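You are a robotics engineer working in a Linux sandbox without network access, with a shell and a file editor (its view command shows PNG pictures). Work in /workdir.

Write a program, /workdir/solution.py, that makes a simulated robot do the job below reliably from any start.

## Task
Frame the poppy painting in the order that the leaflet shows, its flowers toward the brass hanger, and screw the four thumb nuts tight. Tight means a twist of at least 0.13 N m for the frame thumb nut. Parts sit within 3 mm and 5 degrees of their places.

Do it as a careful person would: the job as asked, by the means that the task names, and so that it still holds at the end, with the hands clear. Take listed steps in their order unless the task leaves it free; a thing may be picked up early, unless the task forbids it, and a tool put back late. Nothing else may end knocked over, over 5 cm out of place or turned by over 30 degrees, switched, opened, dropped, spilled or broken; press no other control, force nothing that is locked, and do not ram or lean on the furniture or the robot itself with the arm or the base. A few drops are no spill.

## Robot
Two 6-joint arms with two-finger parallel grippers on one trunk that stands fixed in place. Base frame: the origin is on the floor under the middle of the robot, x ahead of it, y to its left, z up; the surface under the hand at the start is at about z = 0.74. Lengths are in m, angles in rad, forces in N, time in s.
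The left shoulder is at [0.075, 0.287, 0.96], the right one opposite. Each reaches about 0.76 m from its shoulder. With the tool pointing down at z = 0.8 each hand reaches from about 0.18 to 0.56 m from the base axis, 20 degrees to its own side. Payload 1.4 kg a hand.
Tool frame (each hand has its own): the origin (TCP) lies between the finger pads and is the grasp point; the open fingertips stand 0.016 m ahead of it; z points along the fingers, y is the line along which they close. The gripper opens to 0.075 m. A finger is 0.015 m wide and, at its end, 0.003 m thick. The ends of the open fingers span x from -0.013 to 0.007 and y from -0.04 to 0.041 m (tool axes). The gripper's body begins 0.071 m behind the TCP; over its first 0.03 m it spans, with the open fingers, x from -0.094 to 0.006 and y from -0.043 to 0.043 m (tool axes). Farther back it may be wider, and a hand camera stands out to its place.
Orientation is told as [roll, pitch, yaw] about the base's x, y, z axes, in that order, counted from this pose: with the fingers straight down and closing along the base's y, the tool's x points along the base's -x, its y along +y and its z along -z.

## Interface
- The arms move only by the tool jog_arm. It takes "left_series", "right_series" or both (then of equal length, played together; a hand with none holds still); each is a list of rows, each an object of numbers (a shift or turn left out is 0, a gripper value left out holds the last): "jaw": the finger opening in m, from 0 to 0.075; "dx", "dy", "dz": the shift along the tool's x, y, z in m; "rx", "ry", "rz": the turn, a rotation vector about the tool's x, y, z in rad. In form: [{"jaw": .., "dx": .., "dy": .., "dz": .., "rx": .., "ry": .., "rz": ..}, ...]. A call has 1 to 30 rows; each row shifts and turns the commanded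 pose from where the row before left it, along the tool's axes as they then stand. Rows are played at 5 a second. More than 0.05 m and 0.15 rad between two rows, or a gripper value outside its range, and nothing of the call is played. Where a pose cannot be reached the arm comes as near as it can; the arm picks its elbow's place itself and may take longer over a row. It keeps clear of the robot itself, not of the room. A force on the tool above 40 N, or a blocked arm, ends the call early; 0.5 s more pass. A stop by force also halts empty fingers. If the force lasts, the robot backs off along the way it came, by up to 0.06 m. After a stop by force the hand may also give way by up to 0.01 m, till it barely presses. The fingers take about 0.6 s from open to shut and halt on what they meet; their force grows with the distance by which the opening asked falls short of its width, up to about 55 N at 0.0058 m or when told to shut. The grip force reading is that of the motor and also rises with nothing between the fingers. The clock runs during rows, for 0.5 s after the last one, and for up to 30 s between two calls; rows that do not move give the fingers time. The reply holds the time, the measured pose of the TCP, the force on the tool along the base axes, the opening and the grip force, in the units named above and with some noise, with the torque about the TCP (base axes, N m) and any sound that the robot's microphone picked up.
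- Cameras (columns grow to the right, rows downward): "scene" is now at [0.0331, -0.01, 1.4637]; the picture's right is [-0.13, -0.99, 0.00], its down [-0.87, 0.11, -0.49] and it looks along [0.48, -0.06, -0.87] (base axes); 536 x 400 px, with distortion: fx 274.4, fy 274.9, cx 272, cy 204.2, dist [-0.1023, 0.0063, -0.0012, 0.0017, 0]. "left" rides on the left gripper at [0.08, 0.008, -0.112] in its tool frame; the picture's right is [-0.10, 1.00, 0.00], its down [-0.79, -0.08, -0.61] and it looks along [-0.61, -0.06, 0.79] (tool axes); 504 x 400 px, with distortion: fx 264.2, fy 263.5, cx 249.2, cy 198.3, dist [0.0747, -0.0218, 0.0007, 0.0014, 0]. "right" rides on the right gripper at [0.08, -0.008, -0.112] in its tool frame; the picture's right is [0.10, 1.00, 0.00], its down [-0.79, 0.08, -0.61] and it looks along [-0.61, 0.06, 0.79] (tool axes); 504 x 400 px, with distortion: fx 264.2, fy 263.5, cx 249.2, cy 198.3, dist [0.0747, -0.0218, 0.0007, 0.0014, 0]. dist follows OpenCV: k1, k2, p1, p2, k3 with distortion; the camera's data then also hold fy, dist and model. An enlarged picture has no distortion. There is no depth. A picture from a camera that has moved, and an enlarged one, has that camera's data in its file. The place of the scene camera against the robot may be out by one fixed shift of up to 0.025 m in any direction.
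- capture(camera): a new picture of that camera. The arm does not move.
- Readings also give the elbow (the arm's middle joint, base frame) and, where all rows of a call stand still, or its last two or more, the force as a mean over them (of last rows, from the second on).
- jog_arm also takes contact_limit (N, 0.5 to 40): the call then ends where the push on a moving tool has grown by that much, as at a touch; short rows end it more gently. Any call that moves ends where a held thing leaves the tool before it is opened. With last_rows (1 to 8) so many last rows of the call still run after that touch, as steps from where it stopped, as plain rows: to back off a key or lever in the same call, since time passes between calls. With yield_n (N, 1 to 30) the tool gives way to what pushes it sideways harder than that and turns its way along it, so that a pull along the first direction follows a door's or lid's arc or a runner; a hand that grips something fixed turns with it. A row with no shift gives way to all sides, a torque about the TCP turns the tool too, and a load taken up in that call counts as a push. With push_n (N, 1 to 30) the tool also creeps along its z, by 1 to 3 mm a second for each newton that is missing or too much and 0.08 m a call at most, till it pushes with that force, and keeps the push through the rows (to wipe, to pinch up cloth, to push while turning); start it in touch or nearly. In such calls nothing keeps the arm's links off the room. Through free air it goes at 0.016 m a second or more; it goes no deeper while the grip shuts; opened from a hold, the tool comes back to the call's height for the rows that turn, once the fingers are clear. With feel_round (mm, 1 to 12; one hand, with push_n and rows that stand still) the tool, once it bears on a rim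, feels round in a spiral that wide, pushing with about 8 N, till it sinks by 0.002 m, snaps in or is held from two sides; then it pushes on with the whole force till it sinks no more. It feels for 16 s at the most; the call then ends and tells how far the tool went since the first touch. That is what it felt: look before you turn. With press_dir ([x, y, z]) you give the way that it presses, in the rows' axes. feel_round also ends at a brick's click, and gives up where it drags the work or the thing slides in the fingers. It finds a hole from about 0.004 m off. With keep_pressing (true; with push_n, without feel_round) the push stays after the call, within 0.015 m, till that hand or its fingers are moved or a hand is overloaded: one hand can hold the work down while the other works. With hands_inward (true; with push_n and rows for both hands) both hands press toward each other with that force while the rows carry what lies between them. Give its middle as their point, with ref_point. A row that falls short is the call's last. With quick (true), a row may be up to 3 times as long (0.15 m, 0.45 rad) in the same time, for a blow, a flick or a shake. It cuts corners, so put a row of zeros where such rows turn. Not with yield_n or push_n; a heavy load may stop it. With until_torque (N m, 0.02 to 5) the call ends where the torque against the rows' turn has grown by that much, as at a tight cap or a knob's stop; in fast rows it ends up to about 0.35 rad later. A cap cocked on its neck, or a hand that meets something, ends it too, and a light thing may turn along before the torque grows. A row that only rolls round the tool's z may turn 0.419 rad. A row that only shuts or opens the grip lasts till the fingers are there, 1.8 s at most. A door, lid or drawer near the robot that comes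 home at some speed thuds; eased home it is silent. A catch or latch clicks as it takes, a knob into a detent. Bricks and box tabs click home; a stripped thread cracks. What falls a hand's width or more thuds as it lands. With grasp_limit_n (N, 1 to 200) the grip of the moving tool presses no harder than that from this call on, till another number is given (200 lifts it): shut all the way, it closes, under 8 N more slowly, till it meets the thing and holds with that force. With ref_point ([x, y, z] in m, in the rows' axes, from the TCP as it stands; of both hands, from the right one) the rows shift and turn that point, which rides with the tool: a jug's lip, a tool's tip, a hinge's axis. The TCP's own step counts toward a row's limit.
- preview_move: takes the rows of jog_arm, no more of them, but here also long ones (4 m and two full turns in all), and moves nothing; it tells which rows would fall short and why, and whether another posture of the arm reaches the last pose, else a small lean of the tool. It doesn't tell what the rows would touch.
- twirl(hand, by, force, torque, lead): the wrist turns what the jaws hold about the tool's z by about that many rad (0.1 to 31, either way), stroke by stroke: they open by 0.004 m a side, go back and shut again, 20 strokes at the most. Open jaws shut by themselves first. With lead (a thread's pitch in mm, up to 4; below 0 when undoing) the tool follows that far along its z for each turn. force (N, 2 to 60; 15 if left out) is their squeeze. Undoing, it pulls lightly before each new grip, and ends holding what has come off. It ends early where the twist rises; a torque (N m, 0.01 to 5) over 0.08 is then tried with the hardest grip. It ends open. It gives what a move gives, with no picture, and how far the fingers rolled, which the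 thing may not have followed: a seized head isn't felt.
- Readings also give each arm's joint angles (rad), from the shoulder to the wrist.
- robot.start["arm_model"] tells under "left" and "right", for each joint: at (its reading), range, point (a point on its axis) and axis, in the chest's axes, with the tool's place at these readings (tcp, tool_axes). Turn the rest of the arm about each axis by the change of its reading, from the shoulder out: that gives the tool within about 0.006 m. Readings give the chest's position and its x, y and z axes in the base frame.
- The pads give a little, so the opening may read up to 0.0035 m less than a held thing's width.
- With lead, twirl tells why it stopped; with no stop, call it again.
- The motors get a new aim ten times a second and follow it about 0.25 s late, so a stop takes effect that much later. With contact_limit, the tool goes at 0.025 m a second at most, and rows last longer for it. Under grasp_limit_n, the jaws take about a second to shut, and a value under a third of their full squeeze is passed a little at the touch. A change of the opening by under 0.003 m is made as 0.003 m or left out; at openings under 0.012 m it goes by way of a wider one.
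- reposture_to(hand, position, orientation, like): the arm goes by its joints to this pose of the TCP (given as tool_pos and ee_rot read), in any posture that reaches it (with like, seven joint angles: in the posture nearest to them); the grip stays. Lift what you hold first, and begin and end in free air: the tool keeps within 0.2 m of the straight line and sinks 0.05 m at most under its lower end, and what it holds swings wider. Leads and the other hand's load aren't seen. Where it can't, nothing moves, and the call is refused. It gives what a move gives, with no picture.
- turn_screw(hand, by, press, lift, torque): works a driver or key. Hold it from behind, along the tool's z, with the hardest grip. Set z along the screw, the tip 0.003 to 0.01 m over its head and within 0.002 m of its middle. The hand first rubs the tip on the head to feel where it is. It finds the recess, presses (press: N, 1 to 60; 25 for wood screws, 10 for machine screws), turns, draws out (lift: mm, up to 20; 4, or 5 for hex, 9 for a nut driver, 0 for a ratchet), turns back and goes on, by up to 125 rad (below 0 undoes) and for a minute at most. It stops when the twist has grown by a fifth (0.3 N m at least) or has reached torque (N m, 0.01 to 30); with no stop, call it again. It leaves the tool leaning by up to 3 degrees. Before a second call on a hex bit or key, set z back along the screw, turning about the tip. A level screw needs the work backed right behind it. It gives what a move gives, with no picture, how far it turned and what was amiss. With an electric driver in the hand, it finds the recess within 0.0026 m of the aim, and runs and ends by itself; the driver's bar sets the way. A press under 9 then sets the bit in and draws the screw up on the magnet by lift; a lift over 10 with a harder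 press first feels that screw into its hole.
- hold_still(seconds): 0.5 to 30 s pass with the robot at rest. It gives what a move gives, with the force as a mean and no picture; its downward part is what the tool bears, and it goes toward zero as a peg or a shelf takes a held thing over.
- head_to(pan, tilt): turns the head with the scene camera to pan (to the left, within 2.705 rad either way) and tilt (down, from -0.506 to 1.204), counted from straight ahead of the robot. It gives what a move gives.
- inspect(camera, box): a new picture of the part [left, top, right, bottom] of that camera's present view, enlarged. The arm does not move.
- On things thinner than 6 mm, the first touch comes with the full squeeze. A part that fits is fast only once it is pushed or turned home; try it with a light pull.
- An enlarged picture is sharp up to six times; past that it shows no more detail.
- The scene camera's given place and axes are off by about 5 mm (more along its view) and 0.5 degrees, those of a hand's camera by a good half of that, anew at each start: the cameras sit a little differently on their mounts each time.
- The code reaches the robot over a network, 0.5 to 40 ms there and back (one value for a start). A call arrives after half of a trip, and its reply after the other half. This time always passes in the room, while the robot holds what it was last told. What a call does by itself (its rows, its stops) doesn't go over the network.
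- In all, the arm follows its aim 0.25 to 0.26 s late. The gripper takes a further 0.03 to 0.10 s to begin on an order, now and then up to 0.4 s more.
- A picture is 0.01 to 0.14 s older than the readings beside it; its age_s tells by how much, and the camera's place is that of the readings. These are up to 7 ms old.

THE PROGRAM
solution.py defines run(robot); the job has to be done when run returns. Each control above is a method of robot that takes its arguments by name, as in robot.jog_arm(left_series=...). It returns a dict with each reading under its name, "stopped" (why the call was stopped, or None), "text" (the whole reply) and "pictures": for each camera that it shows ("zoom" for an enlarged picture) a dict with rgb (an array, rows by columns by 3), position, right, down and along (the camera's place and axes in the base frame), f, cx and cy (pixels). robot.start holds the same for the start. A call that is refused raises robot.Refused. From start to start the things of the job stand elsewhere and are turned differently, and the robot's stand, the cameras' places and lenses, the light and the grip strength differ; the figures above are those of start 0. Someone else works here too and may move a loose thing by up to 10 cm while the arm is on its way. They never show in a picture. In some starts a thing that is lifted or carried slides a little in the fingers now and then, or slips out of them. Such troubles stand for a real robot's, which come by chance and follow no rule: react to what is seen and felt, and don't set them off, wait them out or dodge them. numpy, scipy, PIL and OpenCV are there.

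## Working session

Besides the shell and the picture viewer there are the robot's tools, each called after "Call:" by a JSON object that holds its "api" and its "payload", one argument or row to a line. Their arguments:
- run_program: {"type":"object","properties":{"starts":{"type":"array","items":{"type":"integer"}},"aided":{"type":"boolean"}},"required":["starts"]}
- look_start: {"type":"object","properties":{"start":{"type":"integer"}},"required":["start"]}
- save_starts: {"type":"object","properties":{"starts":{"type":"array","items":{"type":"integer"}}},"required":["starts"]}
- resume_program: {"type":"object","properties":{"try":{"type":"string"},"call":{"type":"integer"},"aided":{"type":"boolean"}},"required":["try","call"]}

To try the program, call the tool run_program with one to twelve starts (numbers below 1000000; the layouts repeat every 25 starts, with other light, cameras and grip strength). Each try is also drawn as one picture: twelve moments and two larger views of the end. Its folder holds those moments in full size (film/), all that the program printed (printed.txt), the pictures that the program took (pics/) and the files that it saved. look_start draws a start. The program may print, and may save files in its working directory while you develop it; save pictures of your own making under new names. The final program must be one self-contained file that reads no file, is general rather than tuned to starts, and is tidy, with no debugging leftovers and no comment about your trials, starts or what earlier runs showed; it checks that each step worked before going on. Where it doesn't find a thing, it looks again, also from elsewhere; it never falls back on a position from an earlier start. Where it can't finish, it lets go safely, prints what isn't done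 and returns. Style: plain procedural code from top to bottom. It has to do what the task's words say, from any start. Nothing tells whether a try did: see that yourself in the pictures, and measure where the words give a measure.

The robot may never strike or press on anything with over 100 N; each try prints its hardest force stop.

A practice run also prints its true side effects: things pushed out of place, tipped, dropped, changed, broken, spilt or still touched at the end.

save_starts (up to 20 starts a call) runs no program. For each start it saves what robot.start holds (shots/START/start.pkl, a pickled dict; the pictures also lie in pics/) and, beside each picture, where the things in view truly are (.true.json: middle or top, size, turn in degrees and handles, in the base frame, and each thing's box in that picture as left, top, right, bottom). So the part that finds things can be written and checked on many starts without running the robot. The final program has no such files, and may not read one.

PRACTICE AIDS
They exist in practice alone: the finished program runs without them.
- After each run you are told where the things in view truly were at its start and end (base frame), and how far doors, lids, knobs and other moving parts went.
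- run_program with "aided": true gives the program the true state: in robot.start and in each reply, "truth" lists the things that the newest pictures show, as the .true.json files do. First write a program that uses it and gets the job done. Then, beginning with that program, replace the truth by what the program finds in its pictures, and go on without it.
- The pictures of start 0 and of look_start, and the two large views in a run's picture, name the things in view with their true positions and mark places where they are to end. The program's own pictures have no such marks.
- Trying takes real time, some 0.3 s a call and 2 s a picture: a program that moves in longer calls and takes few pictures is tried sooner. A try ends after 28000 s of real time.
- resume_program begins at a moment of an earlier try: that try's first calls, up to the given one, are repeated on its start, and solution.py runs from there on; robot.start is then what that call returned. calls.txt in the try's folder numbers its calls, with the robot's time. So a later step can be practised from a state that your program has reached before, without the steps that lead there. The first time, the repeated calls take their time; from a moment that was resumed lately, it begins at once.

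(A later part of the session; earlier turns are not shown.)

```bash
cd /workdir/dev && cat ctl.py && cat act.py
```

```text
# ---------------------------------------------------------------- where the hands truly are
# The readings come from the motors. Each arm's joint offsets, sag and the shift of its base are learnt
# from what its camera sees of the parts.

W = SimpleNamespace()
PLAY = np.radians(0.2)
RUN_UP = np.array([0.022, 0.014, 0.018, 0.018, 0.018, 0.018])
MODEL_MEAN = np.r_[np.zeros(6), 0.002, 0.002, 0.003, 0.003, np.zeros(5), PLAY]
MODEL_SPREAD = np.r_[0.01, 0.02, 0.02, 0.05, 0.04, 0.05, 0.001, 0.002, 0.01, 0.01, 0.015, 0.015, 0.008, 0.005, 0.005, 0.001]
FINGERTIP = np.array([0.004, 0.0022, 0.0168])
OPEN = 0.075


class Setback(Exception):
    """A step did not work. It may be tried again after a new look at the table."""


def new_arm(reply, hand):
    q, whole = np.delete(reply[hand + '_joint angles'], 2), view_of(reply['pictures'][hand])
    return SimpleNamespace(q=q, aim=q.copy(), goal=q.copy(), way=np.zeros(6), bias=np.zeros(6), slack=0.0, jaw=OPEN,
                           twist=0.0, model=MODEL_MEAN.copy(), notes=[], fix=np.eye(4), whole=whole,
                           camera=inv(read_pose(reply, hand)) @ whole['T'], load=None, taken=None, parked=False,
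                           adrift=False)


def note_readings(reply):
    for hand, arm in W.arms.items():
        q = np.delete(reply[hand + '_joint angles'], 2)
        J = jacobian(hand, q) * np.array([1, 1, 1, 0.3, 0.3, 0.3])[:, None]
        miss = gap(forward(hand, q), read_pose(reply, hand)) * [1, 1, 1, 0.3, 0.3, 0.3]
        q = q + np.linalg.solve(J.T @ J + 0.003 * np.eye(6), J.T @ miss)
        arm.q, arm.jaw, arm.twist = q, reply[hand + '_gripper_width'], reply[hand + '_moment'][2]


def weight_torques(hand, q):
    T, points, axes = chain(hand, q)
    weights = [((points[1] + points[2]) / 2, 12, 1), ((points[2] + points[3]) / 2, 10, 2), (points[4], 7, 3),
               (apply(T, [-0.03, 0, -0.1]), 7, 4)]
    torque = np.zeros(6)
    for place, weight, last in weights:
        arms = place - points[:last + 1]
        torque[:last + 1] += weight * (arms[:, 0] * axes[:last + 1, 1] - arms[:, 1] * axes[:last + 1, 0])
    return torque


def joint_errors(hand, q, slack, model):
    return model[:6] + np.r_[model[15] * slack, model[6:10] * weight_torques(hand, q)[1:5], 0]


def lag(hand, q):
    """How far friction holds each sliding joint behind its aim."""
    return np.array([0.0045, 0.002 + 0.0012 * abs(weight_torques(hand, q)[1]), 0.0068, 0.0085, 0.0083, 0.0077])


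def base_error(hand, model):
    return about(shoulder(hand), turn([model[13], model[14], 0]), model[10:13])


def modelled(hand, q, slack, model):
    return base_error(hand, model) @ forward(hand, q + joint_errors(hand, q, slack, model))


def tool(hand):
    """The best knowledge of the tool's true pose."""
    arm = W.arms[hand]
    return arm.fix @ modelled(hand, arm.q, arm.slack, arm.model)


def joints_for(hand, T, slack=0.0):
    """The readings at which the tool truly has this pose, and their margin to the limits."""
    arm = W.arms[hand]
    true, margin = inverse(hand, inv(arm.fix @ base_error(hand, arm.model)) @ T)
    q = true - joint_errors(hand, true - arm.model[:6], slack, arm.model)
    return q, min(margin, (q - LIMITS[:, 0]).min(), (LIMITS[:, 1] - q).min(), 0.5 * (q[2] - FORE_BEND - 0.05))


def learn(hand, seen, covariance):
    """Take in a sighting of the tool's true pose, with its covariance about the TCP."""
    arm = W.arms[hand]
    floor = np.diag(np.array([0.0007] * 3 + [0.002] * 3) ** 2)
    note = (arm.q.copy(), arm.slack, seen, np.linalg.cholesky(np.linalg.inv(covariance + floor)).T)
    if len(arm.notes) < 24:
        arm.notes.append(note)

        def misses(x):
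            model = MODEL_MEAN + x * MODEL_SPREAD
            return np.concatenate([x] + [w @ gap(modelled(hand, q, slack, model), T) for q, slack, T, w in arm.notes])

        fit = least_squares(misses, (arm.model - MODEL_MEAN) / MODEL_SPREAD, loss='soft_l1', f_scale=2.5, max_nfev=4)
        arm.model = MODEL_MEAN + fit.x * MODEL_SPREAD


# ---------------------------------------------------------------- looking with the hands

def finger_mask(view, T, jaw):
    """The part of a hand camera's picture that the gripper covers."""
    mask = np.zeros(view['rgb'].shape[:2], np.uint8)
    solids = [[[x, y, z] for x in (0.008, -0.09) for y in (-0.062, 0.062) for z in (-0.066, -0.1)]]
    for s in (1, -1):
        slices = [(0.0185, -0.005, 0.004), (-0.01, -0.018, 0.0115), (-0.05, -0.05, 0.03), (-0.071, -0.085, 0.03)]
        rings = [[[x, s * (jaw / 2 + y), z] for x in (back, 0.006) for y in (-0.001, thick)] for z, back, thick in slices]
        solids += [a + b for a, b in zip(rings, rings[1:])]
    for solid in solids:
        corners = np.clip(project(view, apply(T, solid)), -4000, 4000)
        cv2.fillConvexPoly(mask, cv2.convexHull(corners.astype(np.int32)), 1)
    return cv2.dilate(mask, np.ones((3, 3))).astype(np.float32)


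def hand_view(hand, picture):
    arm, T = W.arms[hand], tool(hand)
    view = dict(view_of(picture), T=T @ arm.camera)
    view['blind'] = finger_mask(view, T, arm.jaw)
    return view


def capture(hand):
    return hand_view(hand, W.robot.capture(camera=hand)['pictures'][hand])


def enlarge(camera, points, margin=0.0):
    """An enlarged picture of the part of a camera's view that holds the points."""
    view = W.scene if camera == 'scene' else dict(W.arms[camera].whole, T=tool(camera) @ W.arms[camera].camera)
    uv, size = project(view, np.atleast_2d(points)), np.array(view['rgb'].shape[1::-1])
    low, high = np.clip(uv.min(0), 0, size), np.clip(uv.max(0), 0, size)
    half = size * np.clip(((high - low) / size).max() * (0.5 + margin), 1 / 12, 0.5)
    middle = np.clip((low + high) / 2, half, size - half)
    sides = [int(a) for a in np.r_[middle - half, middle + half]]
    picture = W.robot.inspect(camera=camera, box=sides)['pictures']['zoom']
    return dict(view_of(picture), T=view['T']) if camera == 'scene' else hand_view(camera, picture)


def find_fingertips(hand, views):
    """Correct the camera's place on the hand by where the open fingertips stand in its pictures."""
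    arm = W.arms[hand]
    view = dict(views[0], T=arm.camera, rgb=np.max([v['rgb'] for v in views], 0))
    across, along = np.meshgrid(np.arange(0.024, 0.056, 0.0002), np.arange(0.034, -0.014, -0.0002))
    rows, misses = [0.07 * np.eye(3)], [np.zeros(3)]
    for s in (1, -1):
        plane = np.stack([np.full_like(across, FINGERTIP[0]), s * across, along], -1)
        light = sample(view['rgb'], project(view, plane))[..., 0] ** GAMMA
        dark = np.percentile(light, 4)
        labels = cv2.connectedComponents((light < dark + 0.12 * (np.median(light) - dark)).astype(np.uint8))[1]
        core = labels == np.bincount(labels[-1][labels[-1] > 0], minlength=1).argmax()
        ground = cv2.dilate(light, np.ones((17, 17)))
        finger = core | (cv2.dilate(core.astype(np.uint8), np.ones((11, 11))) > 0) & (light < (dark + ground) / 2)
        top = np.nonzero(finger.any(1))[0].min()
        seen = np.array([FINGERTIP[0], s * across[top:top + 12][finger[top:top + 12]].mean(), along[top, 0]])
        ray = (seen - arm.camera[:3, 3]) / norm(seen - arm.camera[:3, 3])
        rows.append(np.eye(3) - np.outer(ray, ray))
        misses.append(rows[-1] @ (FINGERTIP * [1, s, 1] + [0, s * arm.jaw / 2, 0] - seen))
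    rows, misses = np.vstack(rows), np.concatenate(misses)
    shift = np.linalg.lstsq(rows, misses, rcond=None)[0]
    trail('tips', hand, shift * 1000, norm(rows @ shift - misses) * 1000)
    if norm(rows @ shift - misses) > 0.0016:
        raise Setback(f'the {hand} camera does not show its fingertips clearly')
    arm.camera = shifted(arm.camera, shift)


def scenery(but=()):
    return [thing for name, thing in W.parts.items() if name not in but]


def held():
    return [arm.load[0] for arm in W.arms.values() if arm.load]


def carry_loads():
    for hand, arm in W.arms.items():
        if arm.load:
            W.parts[arm.load[0]]['T'] = tool(hand) @ arm.load[1]


def locate(hand, view, names=None, wide=0.0):
    """Find the hand's true pose from the named parts in its picture. wide is the angle by which it may be out.

    Returns the share of their outline that shows, or 0. A wide look at all parts also teaches the arm's model.
    """
    arm, study, rough = W.arms[hand], wide and not names, wide > 0.05
    carry_loads()
    names = [n for n in names or W.parts if n not in held() and W.parts[n]['kind'] != 'rest']
    movers, others, T = [W.parts[n] for n in names], scenery(names), tool(hand)

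    def seen_from(T):
        if arm.load:
            W.parts[arm.load[0]]['T'] = T @ arm.load[1]
        return dict(view, T=T @ arm.camera)

    if wide:
        turns = [(0, 1)] * 3 + [(wide, 0.013), (wide, 0.013), (wide * 0.8, 0.03)]
        T = inv(best_motion(seen_from(T), movers, others, T @ arm.camera, turns, 3)) @ T
        spread, reaches = ((0.02, 0.05), (14, 10, 6)) if rough else ((0.0035, 0.008), (10, 6))
        T = inv(align([seen_from(T)], movers, others, T[:3, 3], np.repeat(spread, 3), reaches)[0]) @ T
    spread = np.repeat([0.003, 0.02 if rough else 0.006], 3)
    motion, share, count, covariance = align([seen_from(T)], movers, others, T[:3, 3], spread, (7, 4, 3, 2))
    T = inv(motion) @ T
    seen = share > 0.5 and count > (100 if study else 30) or share > 0.62 and count > 15 and not wide
    seen &= rough or norm(gap(tool(hand), T)[:3]) < 0.016 and norm(gap(tool(hand), T)[3:]) < 0.045
    trail('locate', hand, share=share, count=count, off=gap(tool(hand), T) * 1000, views=[seen_from(T)], things=(movers, others))
    if seen:
        if study:
            learn(hand, T, covariance)
        arm.fix = T @ inv(modelled(hand, arm.q, arm.slack, arm.model))
    carry_loads()
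    return share * seen


# ---------------------------------------------------------------- moving

def row_between(A, B):
    D = inv(A) @ B
    return dict(zip(('dx', 'dy', 'dz', 'rx', 'ry', 'rz'), np.r_[D[:3, 3], turn_of(D[:3, :3])].tolist()))


def heed(hand, reply):
    """Take in the reply to a move. Returns why the arm was stopped, if it was."""
    arm, stop = W.arms[hand], reply['stopped'] or 'out of reach' * ('out of reach' in reply['text'])
    note_readings(reply)
    carry_loads()
    if stop:
        trail('stopped', hand, why=reply['stopped'] or [line for line in reply['text'].splitlines() if 'out of reach' in line])
        arm.aim, arm.goal, arm.way, arm.bias, arm.adrift = arm.q.copy(), arm.q.copy(), np.zeros(6), np.zeros(6), True
    if arm.load and 'left the tool' in stop:
        name, arm.load = arm.load[0], None
        raise Setback(f'the {name} slipped out of the fingers')
    return stop


def play(hand, aims, jaw=None, **options):
    """Send the arm through joint aims, one row each. Returns why it was stopped, if it was."""
    arm = W.arms[hand]
    for first in range(0, len(aims), 30):
        chunk = [arm.aim] + list(aims[first:first + 30])
        poses = [forward(hand, q) for q in chunk]
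        rows = [row_between(a, b) for a, b in zip(poses, poses[1:])]
        if jaw is not None:
            for row, width in zip(rows, np.broadcast_to(jaw, len(aims))[first:]):
                row['jaw'] = float(width)
        reply = W.robot.jog_arm(**{hand + '_series': rows}, **options)
        arm.aim, arm.parked = chunk[-1], False
        stop = heed(hand, reply)
        if stop:
            break
    return stop


def renew_aim(hand):
    """Make sure from which pose the robot counts the next rows: stops and touches shift it. For free air only."""
    arm = W.arms[hand]
    aim = np.clip(arm.aim - arm.bias, LIMITS[:, 0] + 0.02, LIMITS[:, 1] - 0.02)
    T = forward(hand, aim)
    try:
        reply = W.robot.reposture_to(hand=hand, position=T[:3, 3].tolist(), like=np.insert(aim, 2, 0).tolist(),
                                     orientation=Rotation.from_matrix(T[:3, :3] @ DOWN).as_euler('xyz').tolist())
    except W.robot.Refused as reason:
        print('The aim could not be renewed:', reason)
    else:
        trail('renew', hand, arm.bias * 1000, gap(forward(hand, arm.q), read_pose(reply, hand)) * 1000)
        arm.aim, arm.bias, arm.adrift = aim, np.zeros(6), False
        heed(hand, reply)


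def follow(hand, path, jaw=None, **options):
    """Lead the joints along a path of readings, each aimed ahead by what its friction holds it back."""
    arm = W.arms[hand]
    aims, mark = [], arm.goal.copy()
    longest = np.array([0.045, 0.135]) * (2.9 if options.get('quick') else 1)
    for q in path:
        moving = (q - mark) * arm.way > 0
        moving |= np.abs(q - mark) > 0.003
        arm.way, mark = np.where(moving, np.sign(q - mark), arm.way), np.where(moving, q, mark)
        aim, last = mark + arm.bias + lag(hand, mark) * arm.way, aims[-1] if aims else arm.aim
        step = gap(forward(hand, last), forward(hand, aim))
        count = int((norm(step.reshape(2, 3), axis=1) / longest).max()) + 1
        aims += [last + (aim - last) * (k + 1) / count for k in range(count)]
    arm.goal, arm.slack = mark, -arm.way[0]
    if np.ndim(jaw):
        jaw = np.interp(np.linspace(0, 1, len(aims)), np.linspace(0, 1, len(jaw)), jaw)
    return play(hand, aims, jaw, **options)


def take_up_miss(hand, share=1.0):
    """In free air, what the joints fell short by is added to their later aims."""
    arm = W.arms[hand]
    arm.bias = np.clip(arm.bias + share * (arm.goal - arm.q), -0.04, 0.04)
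    arm.goal = arm.aim - arm.bias - lag(hand, arm.goal) * arm.way


def intended(hand):
    arm = W.arms[hand]
    return arm.fix @ modelled(hand, arm.goal, arm.slack, arm.model)


def through(hand, poses, jaw=None, **options):
    """Move the tool through true poses, one row each."""
    arm = W.arms[hand]
    path, slack, last = [], arm.slack, arm.goal
    for T in poses:
        q = joints_for(hand, T, slack)[0]
        if abs(q[0] - last[0]) > 0.003:
            slack, last = -np.sign(q[0] - last[0]), q
            q = joints_for(hand, T, slack)[0]
        path.append(q)
    return follow(hand, path, jaw, **options)


def steps(A, B, step):
    d = gap(A, B)
    count = int(max(norm(d[:3]) / step, norm(d[3:]) / (4 * step))) + 1
    return [blend(A, B, (k + 1) / count) for k in range(count)]


def line(hand, T, step=0.02, jaw=None, **options):
    """Move the tool straight to a true pose."""
    return through(hand, steps(intended(hand), T, step), jaw, **options)


def miss_of(hand, T, point=(0, 0, 0)):
    now = tool(hand)
    return np.r_[apply(T, point) - apply(now, point), gap(now, T)[3:]]


def settle(hand, goal, back, near_enough, look=None, tries=5):
    """Come to goal() from the side of back, look, and come again with a better aim until near_enough().

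    Every joint arrives sliding, and the same way each time, which makes the arrival repeatable.
    """
    arm = W.arms[hand]
    stroke = joints_for(hand, goal())[0] - joints_for(hand, shifted(goal(), back))[0]
    way = np.where(np.abs(stroke) > 0.002, np.sign(stroke), np.where(arm.way < 0, -1.0, 1.0))
    run_up = np.maximum(RUN_UP - np.abs(stroke), 0) * way
    q = joints_for(hand, goal(), -way[0])[0]
    for attempt in range(tries):
        path = [q - s * stroke for s in (0.5, 1.0) if attempt]
        path += [q - stroke - s * run_up for s in (1.0, 1.0, 0.6, 0.3, 0.0)]
        count = 4 + int(norm(back) / 0.008)
        if follow(hand, path + [q - stroke * (1 - (k + 1) / count) ** 1.4 for k in range(count)]):
            return False
        if look:
            look()
        done = near_enough()
        if done:
            break
        q = q + (0.6 if attempt else 1.0) * (joints_for(hand, goal(), -way[0])[0] - arm.q)
    take_up_miss(hand)
    return done


def set_jaw(hand, width, rows=2, **options):
    return play(hand, [W.arms[hand].aim] * rows, width, **options)


# ---------------------------------------------------------------- going about

PARK = {'left': pose([0.21, 0.35, 1.0], tool_axes(0.3, 0.25)), 'right': pose([0.19, -0.47, 1.0], tool_axes(-0.9, 0.25))}


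def obstacles(but=()):
    return scenery(but) + W.room


def corners_of(name):
    boxes = solids(W.parts[name])
    return np.array(list(itertools.product(*zip(boxes[:, :3].min(0), boxes[:, 3:].max(0)))))


def place_of(name):
    return W.parts[name]['T'][:3, 3]


def bearing(hand, point):
    return np.arctan2(*(point - shoulder(hand))[1::-1])


def reach_to(hand, points):
    return norm((points - shoulder(hand))[..., :2], axis=-1)


def way_to(hand, T):
    """A swing by the joints to a pose, raised on the way as far as hand and load need to pass over things."""
    arm = W.arms[hand]
    start, end = arm.goal, joints_for(hand, T)[0]
    rough = [forward(hand, start + (end - start) * s) for s in np.linspace(0, 1, 9)]
    length = sum(max(norm(gap(a, b)[:3]), 0.33 * norm(gap(a, b)[3:])) for a, b in zip(rough, rough[1:]))
    share = np.linspace(0, 1, int(length / (0.025 if arm.load else 0.035)) + 4)
    eased = 0.5 * share + 0.5 * share ** 2 * (3 - 2 * share)
    poses = np.array([modelled(hand, start + (end - start) * s, 0, arm.model) for s in eased])
    points = hand_points(arm.jaw)
    things = obstacles(arm.load[:1] if arm.load else ()) + [dict(STAND, T=shifted(base_error(hand, arm.model), [0.01, 0, 0]))]
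    if arm.load:
        low, high = corners_of(arm.load[0])[[0, -1]]
        spread = np.stack(np.meshgrid(*[np.linspace(a, b, n) for a, b, n in zip(low, high, (11, 9, 2))]), -1)
        points = np.vstack([points, apply(arm.load[1], spread.reshape(-1, 3))])
    X = apply_each(poses, points)
    lifts = np.arange(0, 0.16, 0.015)
    room = np.array([np.minimum(distance(X + lift * UP, things), X[..., 2] + lift - TABLE - 0.015).min(1) for lift in lifts])
    wanted = np.minimum(0.018, np.interp(share, [0, 0.25, 0.75, 1], [room[0, 0], 0.018, 0.018, room[0, -1]]))
    lift = lifts[np.minimum(room - wanted + 0.001, 0).argmax(0)]
    lift = np.array([(lift - 0.015 * np.abs(np.arange(len(lift)) - k)).max() for k in range(len(lift))])
    path = [joints_for(hand, shifted(P, up * UP))[0] for P, up in zip(poses, lift)]
    path += [joints_for(hand, shifted(T, up * UP))[0] for up in np.arange(lift[-1] - 0.015, -0.001, -0.015)]
    trail('travel', hand, T[:3, 3] * 1000, lift=lift.max(), room=(room - wanted).max(0).min(), margin=joints_for(hand, T)[1])
    return path


def travel(hand, T, jaw=None):
    arm = W.arms[hand]
    arm.fix = np.eye(4)
    for _ in range(2):
        if arm.adrift or np.abs(arm.bias).max() > 0.025:
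            renew_aim(hand)
        stop = follow(hand, way_to(hand, T), jaw)
        if stop != 'out of reach':
            break
    if stop:
        raise Setback(f'the {hand} arm was stopped on its way')
    take_up_miss(hand, 0.6)


def rise(hand, height, step=0.012):
    line(hand, shifted(intended(hand), height * UP), step)


def park(hand, aside=0.0):
    """Take a hand out of the scene camera's way. One that holds something only turns aside."""
    arm, T = W.arms[hand], tool(hand)
    if arm.load:
        angle = (0.45 if hand == 'left' else -0.6) * abs(aside) - 0.6 * (hand == 'right') - bearing(hand, T[:3, 3])
        travel(hand, about(shoulder(hand), rz(angle), max(0.86 - T[2, 3], 0) * UP) @ T)
    elif aside or not arm.parked:
        travel(hand, about(shoulder(hand), rz(SIDE[hand] * aside)) @ PARK[hand], OPEN)
        renew_aim(hand)
        arm.parked = not aside


def use(hand):
    park('left' if hand == 'right' else 'right')
    W.last = hand


def located(hand, view):
    """A hand's picture, with the camera where it is now known to be."""
    return dict(view, T=tool(hand) @ W.arms[hand].camera)


def fit_part(name, T, views, spread, reaches, pivot=(0, 0, 0)):
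    """Lay a part's outline on the pictures, from a pose. spread holds how far it may move along and about its own axes."""
    axes = np.kron(np.eye(2), T[:3, :3])
    covariance = axes @ np.diag(np.maximum(spread, 1e-5) ** 2) @ axes.T
    motion, share, count, _ = align(views, [dict(W.parts[name], T=T)], scenery([name]), apply(T, pivot), covariance, reaches)
    return SimpleNamespace(T=motion @ T, share=share, count=count)


def support(fit):
    return fit.share * fit.count


def accept(name, fit, views):
    """Take a fit for a part's pose if enough of the outline was found. Returns that share, or 0."""
    trail('refit', name, gap(W.parts[name]['T'], fit.T) * 1000, share=fit.share, count=fit.count, views=views, things=([dict(W.parts[name], T=fit.T)], scenery([name])))
    if fit.share < 0.4 or fit.count < 20:
        return 0.0
    W.parts[name]['T'] = fit.T
    return fit.share


def refit(name, views, spread, reaches=(8, 5, 3, 2), pivot=(0, 0, 0)):
    return accept(name, fit_part(name, W.parts[name]['T'], views, spread, reaches, pivot), views)


def seek(name, view, axes, spans, blur=3):
    """The pose of a part that fits a picture best, out of six ranges along and about the axes of a pose."""
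    return best_motion(view, [W.parts[name]], scenery([name]), axes, spans, blur) @ W.parts[name]['T']


def sight(hand, name):
    """Look with a hand's camera, and make the hand's pose agree with a part's."""
    view = capture(hand)
    locate(hand, view, [name])
    return located(hand, view)


def first_sight(hand, name):
    """After a journey, find the hand's pose among all parts and make sure that this one is still there."""
    arm, thing, view = W.arms[hand], W.parts[name], capture(hand)
    before, spread = (arm.fix, thing['T']), [0.005, 0.005, 0, 0, 0, 0.04]
    if not locate(hand, view, wide=0.04):
        locate(hand, view)
    refit(name, [located(hand, view)], spread, (12, 8, 5, 3))
    share = locate(hand, view, [name])
    if share < 0.75:
        first, (arm.fix, thing['T']) = (arm.fix, thing['T']), before
        carry_loads()
        shown = outline(located(hand, view), [thing], scenery([name]))[0]
        axes = pose(shown.mean(0) if len(shown) else place_of(name), thing['T'][:3, :3])
        thing['T'] = seek(name, located(hand, view), axes, [(0.024, 0.003)] * 2 + [(0, 1)] * 3 + [(0.19, 0.03)])
        refit(name, [located(hand, view)], spread, (10, 6, 4, 3), apply(inv(thing['T']), axes[:3, 3]))
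        if locate(hand, view, [name]) < max(share + 0.05, 0.6):
            arm.fix, thing['T'] = first
            carry_loads()
            if not share:
                raise Setback(f'the {name} is not where it was')
        else:
            trail('SOUGHT', name, gap(before[1], thing['T']) * 1000)
    return located(hand, view)


def hold(hand, name):
    W.arms[hand].load = (name, inv(tool(hand)) @ W.parts[name]['T'])


def grasp(hand, width, force):
    """Shut the fingers on something of this width."""
    arm = W.arms[hand]
    set_jaw(hand, 0.0, 6, grasp_limit_n=force)
    arm.taken = tool(hand)
    trail('jaw', arm.jaw, width, _T['last'][hand + '_grip_force'])
    if not -0.004 < arm.jaw - width < 0.003:
        raise Setback('the fingers did not close on the part')


def grip_border(hand, name, T, width, force):
    """Come down over a border, to the tool pose T in the part's axes, and take hold of it."""
    def over(height=0.014):
        return shifted(W.parts[name]['T'] @ T, height * UP)

    use(hand)
    travel(hand, over(0.045), width + 0.01)
    first_sight(hand, name)
    settle(hand, over, 0.02 * UP, lambda: norm(miss_of(hand, over())[:2]) < 0.002, lambda: sight(hand, name), 3)
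    W.touched.add(name)
    line(hand, over(0), 0.004)
    trail('at grip', miss_of(hand, over(0)) * 1000)
    grasp(hand, width, force)
    hold(hand, name)


def back_off(hand):
    """Open an empty hand a little and take it up, away from whatever it touches."""
    arm = W.arms[hand]
    if arm.load and arm.load[0] == 'back':
        arm.load = None
    if not arm.load and tool(hand)[2, 3] < 0.84:
        set_jaw(hand, min(max(arm.jaw + 0.012, PINCH_JAW), OPEN), 3)
        line(hand, intended(hand) @ pose([0, 0, -0.025]), 0.005)
    if tool(hand)[2, 3] < 0.84:
        rise(hand, 0.85 - tool(hand)[2, 3])


def put_back(hand):
    """Put what a hand holds down where it was taken."""
    arm = W.arms[hand]
    back_off(hand)
    if arm.load:
        travel(hand, shifted(arm.taken, 0.04 * UP))
        line(hand, arm.taken, 0.005)
        arm.load = None
        back_off(hand)
```

```bash
cd /workdir/runs && awk '/nut2_on/,/nut2_tight/' 053_start161/trail.txt | grep -E "TURN|TRUE|SCREW|MARK|tracking" | cut -c1-230 | tail -34; echo; awk '/nut0_on/,/nut0_tight/' 053_start161/trail.txt | grep -E "TURN|TRUE|SCREW|MARK|tracking" | cut -c1-230 | tail -20
```

```text
[779 1219s 1796r] TRUE nut [0.45, -0.039, 0.783] yaw -87.0 tilt 0 [0.776, 0.789] back [547. -85.] 117.0 
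[782 1223s 1798r] tracking [ 1.07  2.   -1.27  8.7  -2.54  1.44] 
[786 1231s 1814r] TRUE nut [0.449, -0.04, 0.782] yaw 76.0 tilt 0 [0.776, 0.789] back [547. -84.] 118.0 
[789 1234s 1817r] tracking [ 1.19  1.82 -0.49  4.42 -1.6  -1.45] 
[791 1238s 1825r] TURN 0 5.60 2.0588143949077415 twist=0.1 rise=[0.02] jaw=0.02 F=[7.6, 5.1, 0.5]
[792 1239s 1829r] TURN 0 5.65 1.7588143949077415 twist=0.06 rise=[-0.03] jaw=0.0199 F=[-0.8, 0.8, 0.6]
[793 1240s 1832r] TURN 0 5.70 1.4588143949077415 twist=0.14 rise=[0.06] jaw=0.0199 F=[7.4, 5.2, -0.2]
[794 1242s 1836r] TURN 0 5.75 1.1588143949077414 twist=0.08 rise=[-0.01] jaw=0.0198 F=[5.7, 2.5, -0.7]
[795 1243s 1839r] TURN 0 5.79 0.8588143949077414 twist=0.11 rise=[0.03] jaw=0.0197 F=[3.3, 0.5, -0.4]
[796 1244s 1843r] TURN 0 5.84 0.5588143949077413 twist=0.12 rise=[0.03] jaw=0.0196 F=[6.4, 3.1, -0.1]
[797 1246s 1847r] TURN 0 5.89 0.25881439490774133 twist=0.12 rise=[0.02] jaw=0.0195 F=[-0.2, -1.9, -1.4]
[798 1247s 1850r] TURN 0 5.94 -0.04118560509225866 twist=0.09 rise=[-0.02] jaw=0.0194 F=[-2.4, -2.6, -0.2]
[799 1248s 1853r] TURN 0 5.96 -0.20118560509225866 twist=0.1 rise=[0.] jaw=0.0194 F=[-2.7, -3.8, 9.7]
[800 1249s 1855r] TURN 0 5.99 -0.36118560509225867 twist=0.06 rise=[-0.04] jaw=0.0192 F=[-7.3, -7.4, 7.4]
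[801 1250s 1858r] TURN 0 6.01 -0.5211856050922586 twist=0.13 rise=[0.03] jaw=0.0192 F=[-4.6, -5.4, 8.6]
[802 1251s 1860r] TURN 0 6.04 -0.6811856050922587 twist=0.07 rise=[-0.03] jaw=0.0192 F=[1.0, -1.0, 8.7]
[803 1252s 1863r] TURN 0 6.06 -0.8411856050922587 twist=0.07 rise=[-0.03] jaw=0.0192 F=[-1.3, -1.5, 7.7]
[804 1252s 1865r] TURN 0 6.09 -1.0011856050922587 twist=0.18 rise=[0.08] jaw=0.0192 F=[-7.0, -7.9, 7.8]
[805 1253s 1868r] TURN 0 6.11 -1.1318441090809177 twist=0.18 rise=[0.08] jaw=0.0192 F=[-3.4, -4.7, 7.3]
[808 1255s 1872r] TRUE nut [0.448, -0.038, 0.782] yaw -131.0 tilt 0 [0.775, 0.788] back [545. -84.] 117.0 
[811 1259s 1875r] tracking [ 2.78  1.76 -0.2   9.13 -6.45 -2.12] 
[815 1263s 1885r] TURN 0 6.14 2.198814394907741 twist=0.24 rise=[0.23 0.14 0.14] jaw=0.0206 F=[2.5, 0.5, 6.9]
[816 1264s 1887r] TURN 0 6.16 2.038814394907741 twist=-0.13 rise=[-0.23] jaw=0.0197 F=[4.5, 3.2, 6.5]
[819 1267s 1893r] TURN 0 6.19 1.8788143949077412 twist=0.22 rise=[0.18 0.15 0.12] jaw=0.0192 F=[3.5, 0.9, 6.5]
[822 1269s 1899r] TURN 0 6.21 1.7188143949077412 twist=0.23 rise=[0.18 0.15 0.13] jaw=0.0192 F=[2.6, 1.1, 7.2]
[825 1272s 1909r] TURN 0 6.24 1.5588143949077413 twist=0.23 rise=[0.23 0.13 0.12] jaw=0.0192 F=[4.2, 2.2, 7.1]
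[828 1274s 1916r] TURN 0 6.26 1.3988143949077414 twist=0.22 rise=[0.18 0.17 0.11] jaw=0.0192 F=[3.1, 1.1, 5.8]
[829 1275s 1919r] TURN 0 6.29 1.2388143949077415 twist=0.18 rise=[0.07] jaw=0.0192 F=[2.0, 0.6, 6.6]
[832 1277s 1926r] TURN 0 6.31 1.0788143949077416 twist=0.28 rise=[0.19 0.19 0.16] jaw=0.0192 F=[4.6, 0.5, 6.1]
[835 1280s 1933r] TURN 0 6.34 0.9188143949077415 twist=0.29 rise=[0.23 0.16 0.17] jaw=0.0192 F=[3.2, 1.0, 6.6]
[838 1282s 1940r] TURN 0 6.37 0.7588143949077415 twist=0.33 rise=[0.2  0.2  0.21] jaw=0.0192 F=[0.8, -1.2, 6.9]
[841 1284s 1947r] TURN 0 6.39 0.5988143949077415 twist=0.35 rise=[0.27 0.21 0.23] jaw=0.0192 F=[1.2, -3.4, 4.4]
[844 1286s 1951r] TRUE nut [0.453, -0.04, 0.782] yaw 150.0 tilt 0 [0.775, 0.788] back [ 454. -147.] 53.0 
[845 1288s 1952r] MARK nut2_tight call 845 

[431 745s 1103r] TURN 3 5.96 -0.3526505566615633 twist=0.11 rise=[-0.01] jaw=0.0194 F=[-7.0, -5.6, 7.3]
[432 746s 1106r] TURN 3 5.99 -0.5126505566615633 twist=0.15 rise=[0.04] jaw=0.0194 F=[-8.7, -6.0, 6.8]
[433 747s 1109r] TURN 3 6.01 -0.6726505566615634 twist=0.12 rise=[0.] jaw=0.0194 F=[-9.9, -6.8, 8.2]
[434 748s 1112r] TURN 3 6.04 -0.8326505566615634 twist=0.09 rise=[-0.03] jaw=0.0194 F=[-8.1, -5.1, 7.4]
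[435 749s 1115r] TURN 3 6.06 -0.9926505566615634 twist=0.13 rise=[0.01] jaw=0.0192 F=[-7.7, -5.4, 8.3]
[436 750s 1117r] TURN 3 6.09 -1.1526505566615635 twist=0.17 rise=[0.05] jaw=0.0192 F=[-4.2, -4.1, 8.2]
[437 751s 1119r] TURN 3 6.11 -1.2833090606502222 twist=0.26 rise=[0.14] jaw=0.0192 F=[-9.5, -6.1, 7.7]
[440 753s 1123r] TRUE nut [0.487, -0.091, 0.782] yaw -49.0 tilt 0 [0.775, 0.788] back [568. -21.] -102.0 
[443 757s 1126r] tracking [ 0.85 -2.77  2.6   1.74 -4.97  1.48] 
[445 760s 1132r] TURN 3 6.14 2.0473494433384367 twist=-0.04 rise=[-0.16] jaw=0.02 F=[6.6, 2.8, 6.8]
[446 761s 1134r] TURN 3 6.16 1.8873494433384368 twist=0.24 rise=[0.12] jaw=0.0192 F=[-2.2, -1.9, 5.2]
[447 762s 1136r] TURN 3 6.19 1.7273494433384369 twist=0.28 rise=[0.16] jaw=0.0192 F=[4.8, 1.4, 6.4]
[450 764s 1142r] TURN 3 6.21 1.567349443338437 twist=0.2 rise=[0.19 0.11 0.08] jaw=0.0192 F=[4.6, 1.4, 7.1]
[451 765s 1145r] TURN 3 6.24 1.407349443338437 twist=0.17 rise=[0.05] jaw=0.0192 F=[1.1, 0.7, 7.9]
[454 767s 1153r] TURN 3 6.26 1.2473494433384371 twist=0.24 rise=[0.25 0.15 0.12] jaw=0.0192 F=[3.4, 1.1, 6.5]
[457 770s 1160r] TURN 3 6.29 1.0873494433384372 twist=0.28 rise=[0.21 0.18 0.16] jaw=0.0192 F=[4.1, 1.1, 7.3]
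[460 772s 1168r] TURN 3 6.31 0.9273494433384372 twist=0.22 rise=[0.23 0.16 0.1 ] jaw=0.0192 F=[2.2, -0.1, 5.9]
[463 775s 1174r] TURN 3 6.34 0.7673494433384371 twist=0.31 rise=[0.31 0.25 0.19] jaw=0.0192 F=[3.4, 1.0, 5.9]
[466 776s 1177r] TRUE nut [0.485, -0.088, 0.782] yaw -111.0 tilt 0 [0.775, 0.788] back [585. -47.] -120.0 
[467 778s 1178r] MARK nut0_tight call 467 
```

```bash
cd /workdir/runs && ls 053_start161 053_start161/film; grep -n -E "rest|SETBACK|MARK" 053_start161/trail.txt | cut -c1-200 | head -120
```

```text
053_start161:
calls.txt
film
film.png
mark_cream.pkl
mark_cream_laid.pkl
mark_cream_over.pkl
mark_frame.pkl
mark_frame_laid.pkl
mark_frame_over.pkl
mark_gilt.pkl
mark_gilt_laid.pkl
mark_gilt_over.pkl
mark_nut0_held.pkl
mark_nut0_on.pkl
mark_nut0_tight.pkl
mark_nut1_held.pkl
mark_nut1_on.pkl
mark_nut1_tight.pkl
mark_nut2_held.pkl
mark_nut2_on.pkl
mark_nut2_tight.pkl
mark_nut3_held.pkl
mark_nut3_on.pkl
mark_nut3_tight.pkl
mark_painting.pkl
mark_painting_laid.pkl
mark_painting_over.pkl
mark_pane.pkl
mark_pane_laid.pkl
mark_pane_over.pkl
mark_placed.pkl
mark_ready.pkl
mark_red.pkl
mark_red_laid.pkl
mark_red_over.pkl
pics
printed.txt
solution.py
trail.txt
v001.jpg
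v001.pkl
v002.jpg
v002.pkl
v003.jpg
v003.pkl
v004.jpg
v004.pkl
v005.jpg
v005.pkl
v006.jpg
v006.pkl
v007.jpg
v007.pkl
v008.jpg
v008.pkl
v009.jpg
v009.pkl
v010.jpg
v010.pkl
v011.jpg
v011.pkl
v012.jpg
v012.pkl
v013.jpg
v013.pkl
v014.jpg
v014.pkl
v015.jpg
v015.pkl
v016.jpg
v016.pkl
v017.jpg
v017.pkl
v018.jpg
v018.pkl
v019.jpg
v019.pkl
v020.jpg
v020.pkl
v021.jpg
v021.pkl
v022.jpg
v022.pkl
v023.jpg
v023.pkl
v024.jpg
v024.pkl
v025.jpg
v025.pkl
v026.jpg
v026.pkl
v027.jpg
v027.pkl
v028.jpg
v028.pkl
v029.jpg
v029.pkl
v030.jpg
v030.pkl
v031.jpg
v031.pkl
v032.jpg
v032.pkl
v033.jpg
v033.pkl
v034.jpg
v034.pkl
v035.jpg
v035.pkl
v036.jpg
v036.pkl
v037.jpg
v037.pkl
v038.jpg
v038.pkl
v039.jpg
v039.pkl
v040.jpg
v040.pkl
v041.jpg
v041.pkl
v042.jpg
v042.pkl
v043.jpg
v043.pkl
v044.jpg
v044.pkl
v045.jpg
v045.pkl
v046.jpg
v046.pkl
v047.jpg
v047.pkl
v048.jpg
v048.pkl
v049.jpg
v049.pkl
v050.jpg
v050.pkl
v051.jpg
v051.pkl
v052.jpg
v052.pkl
v053.jpg
v053.pkl
v054.jpg
v054.pkl
v055.jpg
v055.pkl
v056.jpg
v056.pkl
v057.jpg
v057.pkl
v058.jpg
v058.pkl
v059.jpg
v059.pkl
v060.jpg
v060.pkl
v061.jpg
v061.pkl
v062.jpg
v062.pkl
v063.jpg
v063.pkl
v064.jpg
v064.pkl
v065.jpg
v065.pkl
v066.jpg
v066.pkl
v067.jpg
v067.pkl
v068.jpg
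v068.pkl
v069.jpg
v069.pkl
v070.jpg
v070.pkl
v071.jpg
v071.pkl
v072.jpg
v072.pkl
v073.jpg
v073.pkl
v074.jpg
v074.pkl
v075.jpg
v075.pkl
v076.jpg
v076.pkl
v077.jpg
v077.pkl
v078.jpg
v078.pkl
v079.jpg
v079.pkl
v080.jpg
v080.pkl
v081.jpg
v081.pkl
v082.jpg
v082.pkl
v083.jpg
v083.pkl
v084.jpg
v084.pkl
v085.jpg
v085.pkl
v086.jpg
v086.pkl
v087.jpg
v087.pkl
v088.jpg
v088.pkl
v089.jpg
v089.pkl
v090.jpg
v090.pkl
v091.jpg
v091.pkl
v092.jpg
v092.pkl
v093.jpg
v093.pkl
v094.jpg
v094.pkl
v095.jpg
v095.pkl
v096.jpg
v096.pkl
v097.jpg
v097.pkl
v098.jpg
v098.pkl
v099.jpg
v099.pkl
v100.jpg
v100.pkl
v101.jpg
v101.pkl
v102.jpg
v102.pkl
v103.jpg
v103.pkl
v104.jpg
v104.pkl
v105.jpg
v105.pkl
v106.jpg
v106.pkl
v107.jpg
v107.pkl
v108.jpg
v108.pkl
v109.jpg
v109.pkl
v110.jpg
v110.pkl
v111.jpg
v111.pkl
v112.jpg
v112.pkl
v113.jpg
v113.pkl
v114.jpg
v114.pkl
v115.jpg
v115.pkl
v116.jpg
v116.pkl
v117.jpg
v117.pkl
v118.jpg
v118.pkl
v119.jpg
v119.pkl
v120.jpg
v120.pkl
v121.jpg
v121.pkl
v122.jpg
v122.pkl
v123.jpg
v123.pkl
v124.jpg
v124.pkl
v125.jpg
v125.pkl
v126.jpg
v126.pkl
v127.jpg
v127.pkl
v128.jpg
v128.pkl
v129.jpg
v129.pkl
v130.jpg
v130.pkl
v131.jpg
v131.pkl
v132.jpg
v132.pkl
v133.jpg
v133.pkl
v134.jpg
v134.pkl
v135.jpg
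v135.pkl
v136.jpg
v136.pkl
v137.jpg
v137.pkl
v138.jpg
v138.pkl
v139.jpg
v139.pkl
v140.jpg
v140.pkl
v141.jpg
v141.pkl
v142.jpg
v142.pkl
v143.jpg
v143.pkl
v144.jpg
v144.pkl
v145.jpg
v145.pkl
v146.jpg
v146.pkl
v147.jpg
v147.pkl
v148.jpg
v148.pkl
v149.jpg
v149.pkl
v150.jpg
v150.pkl
v151.jpg
v151.pkl
v152.jpg
v152.pkl
v153.jpg
v153.pkl
v154.jpg
v154.pkl
v155.jpg
v155.pkl
v156.jpg
v156.pkl
v157.jpg
v157.pkl
v158.jpg
v158.pkl
v159.jpg
v159.pkl
v160.jpg
v160.pkl
v161.jpg
v161.pkl
v162.jpg
v162.pkl
v163.jpg
v163.pkl
v164.jpg
v164.pkl
v165.jpg
v165.pkl
v166.jpg
v166.pkl
v167.jpg
v167.pkl
v168.jpg
v168.pkl
v169.jpg
v169.pkl
v170.jpg
v170.pkl
v171.jpg
v171.pkl
v172.jpg
v172.pkl
v173.jpg
v173.pkl
v174.jpg
v174.pkl
v175.jpg
v175.pkl
v176.jpg
v176.pkl
v177.jpg
v177.pkl
v178.jpg
v178.pkl
v179.jpg
v179.pkl
v180.jpg
v180.pkl
v181.jpg
v181.pkl
v182.jpg
v182.pkl
v183.jpg
v183.pkl
v184.jpg
v184.pkl
v185.jpg
v185.pkl
v186.jpg
v186.pkl
v187.jpg
v187.pkl
v188.jpg
v188.pkl
v189.jpg
v189.pkl
v190.jpg
v190.pkl
v191.jpg
v191.pkl
v192.jpg
v192.pkl
v193.jpg
v193.pkl
v194.jpg
v194.pkl
v195.jpg
v195.pkl
v196.jpg
v196.pkl
v197.jpg
v197.pkl
v198.jpg
v198.pkl
v199.jpg
v199.pkl
v200.jpg
v200.pkl
v201.jpg
v201.pkl
v202.jpg
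v202.pkl
v203.jpg
v203.pkl
v204.jpg
v204.pkl
v205.jpg
v205.pkl
v206.jpg
v206.pkl
v207.jpg
v207.pkl
v208.jpg
v208.pkl
v209.jpg
v209.pkl
v210.jpg
v210.pkl
v211.jpg
v211.pkl
v212.jpg
v212.pkl
v213.jpg
v213.pkl
v214.jpg
v214.pkl
v215.jpg
v215.pkl
v216.jpg
v216.pkl
v217.jpg
v217.pkl
v218.jpg
v218.pkl
v219.jpg
v219.pkl
v220.jpg
v220.pkl
v221.jpg
v221.pkl
v222.jpg
v222.pkl
v223.jpg
v223.pkl
v224.jpg
v224.pkl
v225.jpg
v225.pkl
v226.jpg
v226.pkl
v227.jpg
v227.pkl
v228.jpg
v228.pkl
v229.jpg
v229.pkl
v230.jpg
v230.pkl
v231.jpg
v231.pkl
v232.jpg
v232.pkl
v233.jpg
v233.pkl
v234.jpg
v234.pkl
v235.jpg
v235.pkl
v236.jpg
v236.pkl
v237.jpg
v237.pkl
v238.jpg
v238.pkl
v239.jpg
v239.pkl
v240.jpg
v240.pkl
v241.jpg
v241.pkl
v242.jpg
v242.pkl
v243.jpg
v243.pkl
v244.jpg
v244.pkl
v245.jpg
v245.pkl
v246.jpg
v246.pkl
v247.jpg
v247.pkl
v248.jpg
v248.pkl
v249.jpg
v249.pkl
v250.jpg
v250.pkl
v251.jpg
v251.pkl
v252.jpg
v252.pkl
v253.jpg
v253.pkl
v254.jpg
v254.pkl
v255.jpg
v255.pkl
v256.jpg
v256.pkl
v257.jpg
v257.pkl
v258.jpg
v258.pkl
v259.jpg
v259.pkl
v260.jpg
v260.pkl
v261.jpg
v261.pkl
v262.jpg
v262.pkl
v263.jpg
v263.pkl
v264.jpg
v264.pkl
v265.jpg
v265.pkl
v266.jpg
v266.pkl
v267.jpg
v267.pkl
v268.jpg
v268.pkl
v269.jpg
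v269.pkl
v270.jpg
v270.pkl
v271.jpg
v271.pkl
v272.jpg
v272.pkl
v273.jpg
v273.pkl
v274.jpg
v274.pkl
v275.jpg
v275.pkl
v276.jpg
v276.pkl
v277.jpg
v277.pkl
v278.jpg
v278.pkl
v279.jpg
v279.pkl
v280.jpg
v280.pkl
v281.jpg
v281.pkl
v282.jpg
v282.pkl
v283.jpg
v283.pkl
v284.jpg
v284.pkl
v285.jpg
v285.pkl
v286.jpg
v286.pkl
v287.jpg
v287.pkl
v288.jpg
v288.pkl
v289.jpg
v289.pkl
v290.jpg
v290.pkl
v291.jpg
v291.pkl
v292.jpg
v292.pkl
v293.jpg
v293.pkl
v294.jpg
v294.pkl
v295.jpg
v295.pkl
v296.jpg
v296.pkl
v297.jpg
v297.pkl
v298.jpg
v298.pkl
v299.jpg
v299.pkl
v300.jpg
v300.pkl
v301.jpg
v301.pkl
v302.jpg
v302.pkl
v303.jpg
v303.pkl
v304.jpg
v304.pkl
v305.jpg
v305.pkl
v306.jpg
v306.pkl
v307.jpg
v307.pkl
v308.jpg
v308.pkl
v309.jpg
v309.pkl
v310.jpg
v310.pkl
v311.jpg
v311.pkl
v312.jpg
v312.pkl
v313.jpg
v313.pkl
v314.jpg
v314.pkl
v315.jpg
v315.pkl
v316.jpg
v316.pkl
v317.jpg
v317.pkl
v318.jpg
v318.pkl
v319.jpg
v319.pkl
v320.jpg
v320.pkl
v321.jpg
v321.pkl
v322.jpg
v322.pkl
v323.jpg
v323.pkl
v324.jpg
v324.pkl
v325.jpg
v325.pkl
v326.jpg
v326.pkl
v327.jpg
v327.pkl
v328.jpg
v328.pkl
v329.jpg
v329.pkl
v330.jpg
v330.pkl
v331.jpg
v331.pkl
v332.jpg
v332.pkl
v333.jpg
v333.pkl
v334.jpg
v334.pkl
v335.jpg
v335.pkl
v336.jpg
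v336.pkl
v337.jpg
v337.pkl
v338.jpg
v338.pkl
v339.jpg
v339.pkl
v340.jpg
v340.pkl
v341.jpg
v341.pkl
v342.jpg
v342.pkl
v343.jpg
v343.pkl
v344.jpg
v344.pkl
v345.jpg
v345.pkl
v346.jpg
v346.pkl
v347.jpg
v347.pkl
v348.jpg
v348.pkl
v349.jpg
v349.pkl
v350.jpg
v350.pkl
v351.jpg
v351.pkl
v352.jpg
v352.pkl
v353.jpg
v353.pkl
v354.jpg
v354.pkl
v355.jpg
v355.pkl
v356.jpg
v356.pkl
v357.jpg
v357.pkl
v358.jpg
v358.pkl
v359.jpg
v359.pkl
v360.jpg
v360.pkl
v361.jpg
v361.pkl
v362.jpg
v362.pkl
v363.jpg
v363.pkl
v364.jpg
v364.pkl
v365.jpg
v365.pkl
v366.jpg
v366.pkl
v367.jpg
v367.pkl
v368.jpg
v368.pkl
v369.jpg
v369.pkl
v370.jpg
v370.pkl
v371.jpg
v371.pkl
v372.jpg
v372.pkl
v373.jpg
v373.pkl
v374.jpg
v374.pkl
v375.jpg
v375.pkl
v376.jpg
v376.pkl
v377.jpg
v377.pkl
v378.jpg
v378.pkl
v379.jpg
v379.pkl
v380.jpg
v380.pkl
v381.jpg
v381.pkl
v382.jpg
v382.pkl
v383.jpg
v383.pkl
v384.jpg
v384.pkl
v385.jpg
v385.pkl
v386.jpg
v386.pkl
v387.jpg
v387.pkl
v388.jpg
v388.pkl
v389.jpg
v389.pkl
v390.jpg
v390.pkl
v391.jpg
v391.pkl
v392.jpg
v392.pkl
v393.jpg
v393.pkl
v394.jpg
v394.pkl
v395.jpg
v395.pkl
v396.jpg
v396.pkl
v397.jpg
v397.pkl
v398.jpg
v398.pkl
v399.jpg
v399.pkl
v400.jpg
v400.pkl
v401.jpg
v401.pkl
v402.jpg
v402.pkl

053_start161/film:
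00_0s.png
01_52s.png
02_110s.png
03_177s.png
04_284s.png
05_454s.png
06_621s.png
07_829s.png
08_973s.png
09_1167s.png
10_1295s.png
11_1543s.png
53:[42 67s 137r] MARK ready call 42 
91:[69 112s 273r] MARK placed call 69 
114:[90 158s 310r] MARK painting_over call 90 
116:[97 174s 325r] MARK painting_laid call 97 
129:[104 183s 339r] MARK painting call 104 
156:[120 214s 382r] MARK red_over call 120 
158:[125 228s 398r] MARK red_laid call 125 
171:[132 237s 428r] MARK red call 132 
211:[154 288s 507r] MARK cream_over call 154 
213:[159 302s 525r] MARK cream_laid call 159 
226:[166 311s 544r] MARK cream call 166 
252:[180 344s 586r] MARK gilt_over call 180 
254:[185 359s 606r] MARK gilt_laid call 185 
318:[228 437s 705r] MARK gilt call 228 
342:[248 477s 741r] MARK pane_over call 248 
344:[255 494s 774r] MARK pane_laid call 255 
357:[262 503s 790r] MARK pane call 262 
385:[280 539s 818r] MARK frame_over call 280 
390:[286 546s 825r] MARK frame_laid call 286 
403:[293 552s 836r] MARK frame call 293 
408:[303 559s 844r] refit painting rest [-2.18  0.27 -0.    0.    0.   -9.65] share=0.5935 count=73 pic=223
409:[303 559s 845r] refit red rest [-0.06  2.06  0.    0.    0.   -4.73] share=0.5638 count=53 pic=224
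410:[303 559s 845r] refit cream rest [ 0.13  0.09 -0.    0.    0.    1.21] share=0.5446 count=55 pic=225
411:[303 559s 845r] refit gilt rest [ 0.61  0.06 -0.    0.    0.    3.23] share=0.5948 count=69 pic=226
412:[303 559s 845r] refit pane rest [ 1.41 -2.46 -0.   -0.   -0.   31.68] share=0.5294 count=54 pic=227
430:[316 580s 867r] MARK nut0_held call 316 
448:[337 608s 906r] MARK nut0_on call 337 
530:[467 778s 1178r] MARK nut0_tight call 467 
535:[477 785s 1187r] refit painting rest [-0.03  0.   -0.    0.    0.   -1.77] share=0.6016 count=74 pic=263
536:[477 785s 1188r] refit red rest [ 0.02  0.15 -0.    0.    0.    2.67] share=0.5426 count=51 pic=264
537:[477 785s 1188r] refit cream rest [ 0.13 -0.07 -0.    0.    0.   -1.03] share=0.5446 count=55 pic=265
538:[477 785s 1189r] refit gilt rest [-0.37 -0.07 -0.    0.    0.   -2.27] share=0.5776 count=67 pic=266
539:[477 785s 1189r] refit pane rest [-0.36  0.04 -0.   -0.   -0.    3.06] share=0.5098 count=52 pic=267
560:[500 831s 1268r] refit painting rest [-0.05  0.03 -0.    0.    0.    0.32] share=0.6016 count=74 pic=277
561:[500 831s 1269r] refit red rest [ 0.04  0.01  0.    0.    0.   -0.8 ] share=0.5106 count=48 pic=278
562:[500 831s 1270r] refit cream rest [ 0.02  0.05 -0.    0.    0.    0.01] share=0.5446 count=55 pic=279
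563:[500 831s 1270r] refit gilt rest [ 0.22  0.1  -0.    0.    0.    3.17] share=0.5948 count=69 pic=280
564:[500 831s 1270r] refit pane rest [ 0.24 -0.06 -0.   -0.   -0.   -3.09] share=0.5392 count=55 pic=281
581:[513 851s 1287r] MARK nut1_held call 513 
600:[537 883s 1327r] MARK nut1_on call 537 
675:[654 1043s 1567r] MARK nut1_tight call 654 
680:[664 1051s 1576r] refit painting rest [ 0.03 -0.01 -0.    0.    0.    0.78] share=0.5772 count=71 pic=316
681:[664 1051s 1576r] refit red rest [0.05 0.03 0.   0.   0.   2.21] share=0.5213 count=49 pic=317
682:[664 1051s 1576r] refit cream rest [-0.    0.   -0.    0.    0.    1.02] share=0.5446 count=55 pic=318
683:[664 1051s 1577r] refit gilt rest [ 0.15 -0.11 -0.    0.    0.   -2.72] share=0.5517 count=64 pic=319
684:[664 1051s 1577r] refit pane rest [ 0.    0.07 -0.   -0.   -0.    2.99] share=0.5392 count=55 pic=320
698:[675 1069s 1592r] MARK nut2_held call 675 
722:[705 1110s 1641r] MARK nut2_on call 705 
806:[845 1288s 1952r] MARK nut2_tight call 845 
811:[855 1295s 1960r] refit painting rest [-0.02  0.02 -0.    0.    0.   -0.9 ] share=0.5935 count=73 pic=358
812:[855 1295s 1961r] refit red rest [ 0.04 -0.89  0.    0.    0.   -1.57] share=0.4362 count=41 pic=359
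813:[855 1295s 1962r] refit cream rest [-0.06 -0.05 -0.    0.    0.   -1.03] share=0.5446 count=55 pic=360
814:[855 1295s 1962r] refit gilt rest [  2.84   6.47  -0.    -0.    -0.   -19.37] share=0.2857 count=12 pic=361
815:[855 1295s 1962r] refit pane rest [-0.02 -0.08 -0.   -0.   -0.   -2.4 ] share=0.5098 count=52 pic=362
838:[884 1333s 1996r] refit painting rest [ 0.01 -0.02 -0.    0.    0.    1.45] share=0.6098 count=75 pic=369
839:[884 1333s 1996r] refit red rest [0.08 0.81 0.   0.   0.   2.49] share=0.5532 count=52 pic=370
840:[884 1333s 1996r] refit cream rest [ 0.01 -0.02 -0.    0.    0.    0.18] share=0.5446 count=55 pic=371
841:[884 1333s 1997r] refit gilt rest [  3.66   6.82   0.    -0.    -0.   -13.08] share=0.2619 count=11 pic=372
842:[884 1333s 1997r] refit pane rest [-0.02  0.11 -0.   -0.   -0.    1.14] share=0.5588 count=57 pic=373
854:[894 1352s 2010r] MARK nut3_held call 894 
872:[913 1375s 2049r] MARK nut3_on call 913 
950:[1033 1537s 2337r] MARK nut3_tight call 1033 
```

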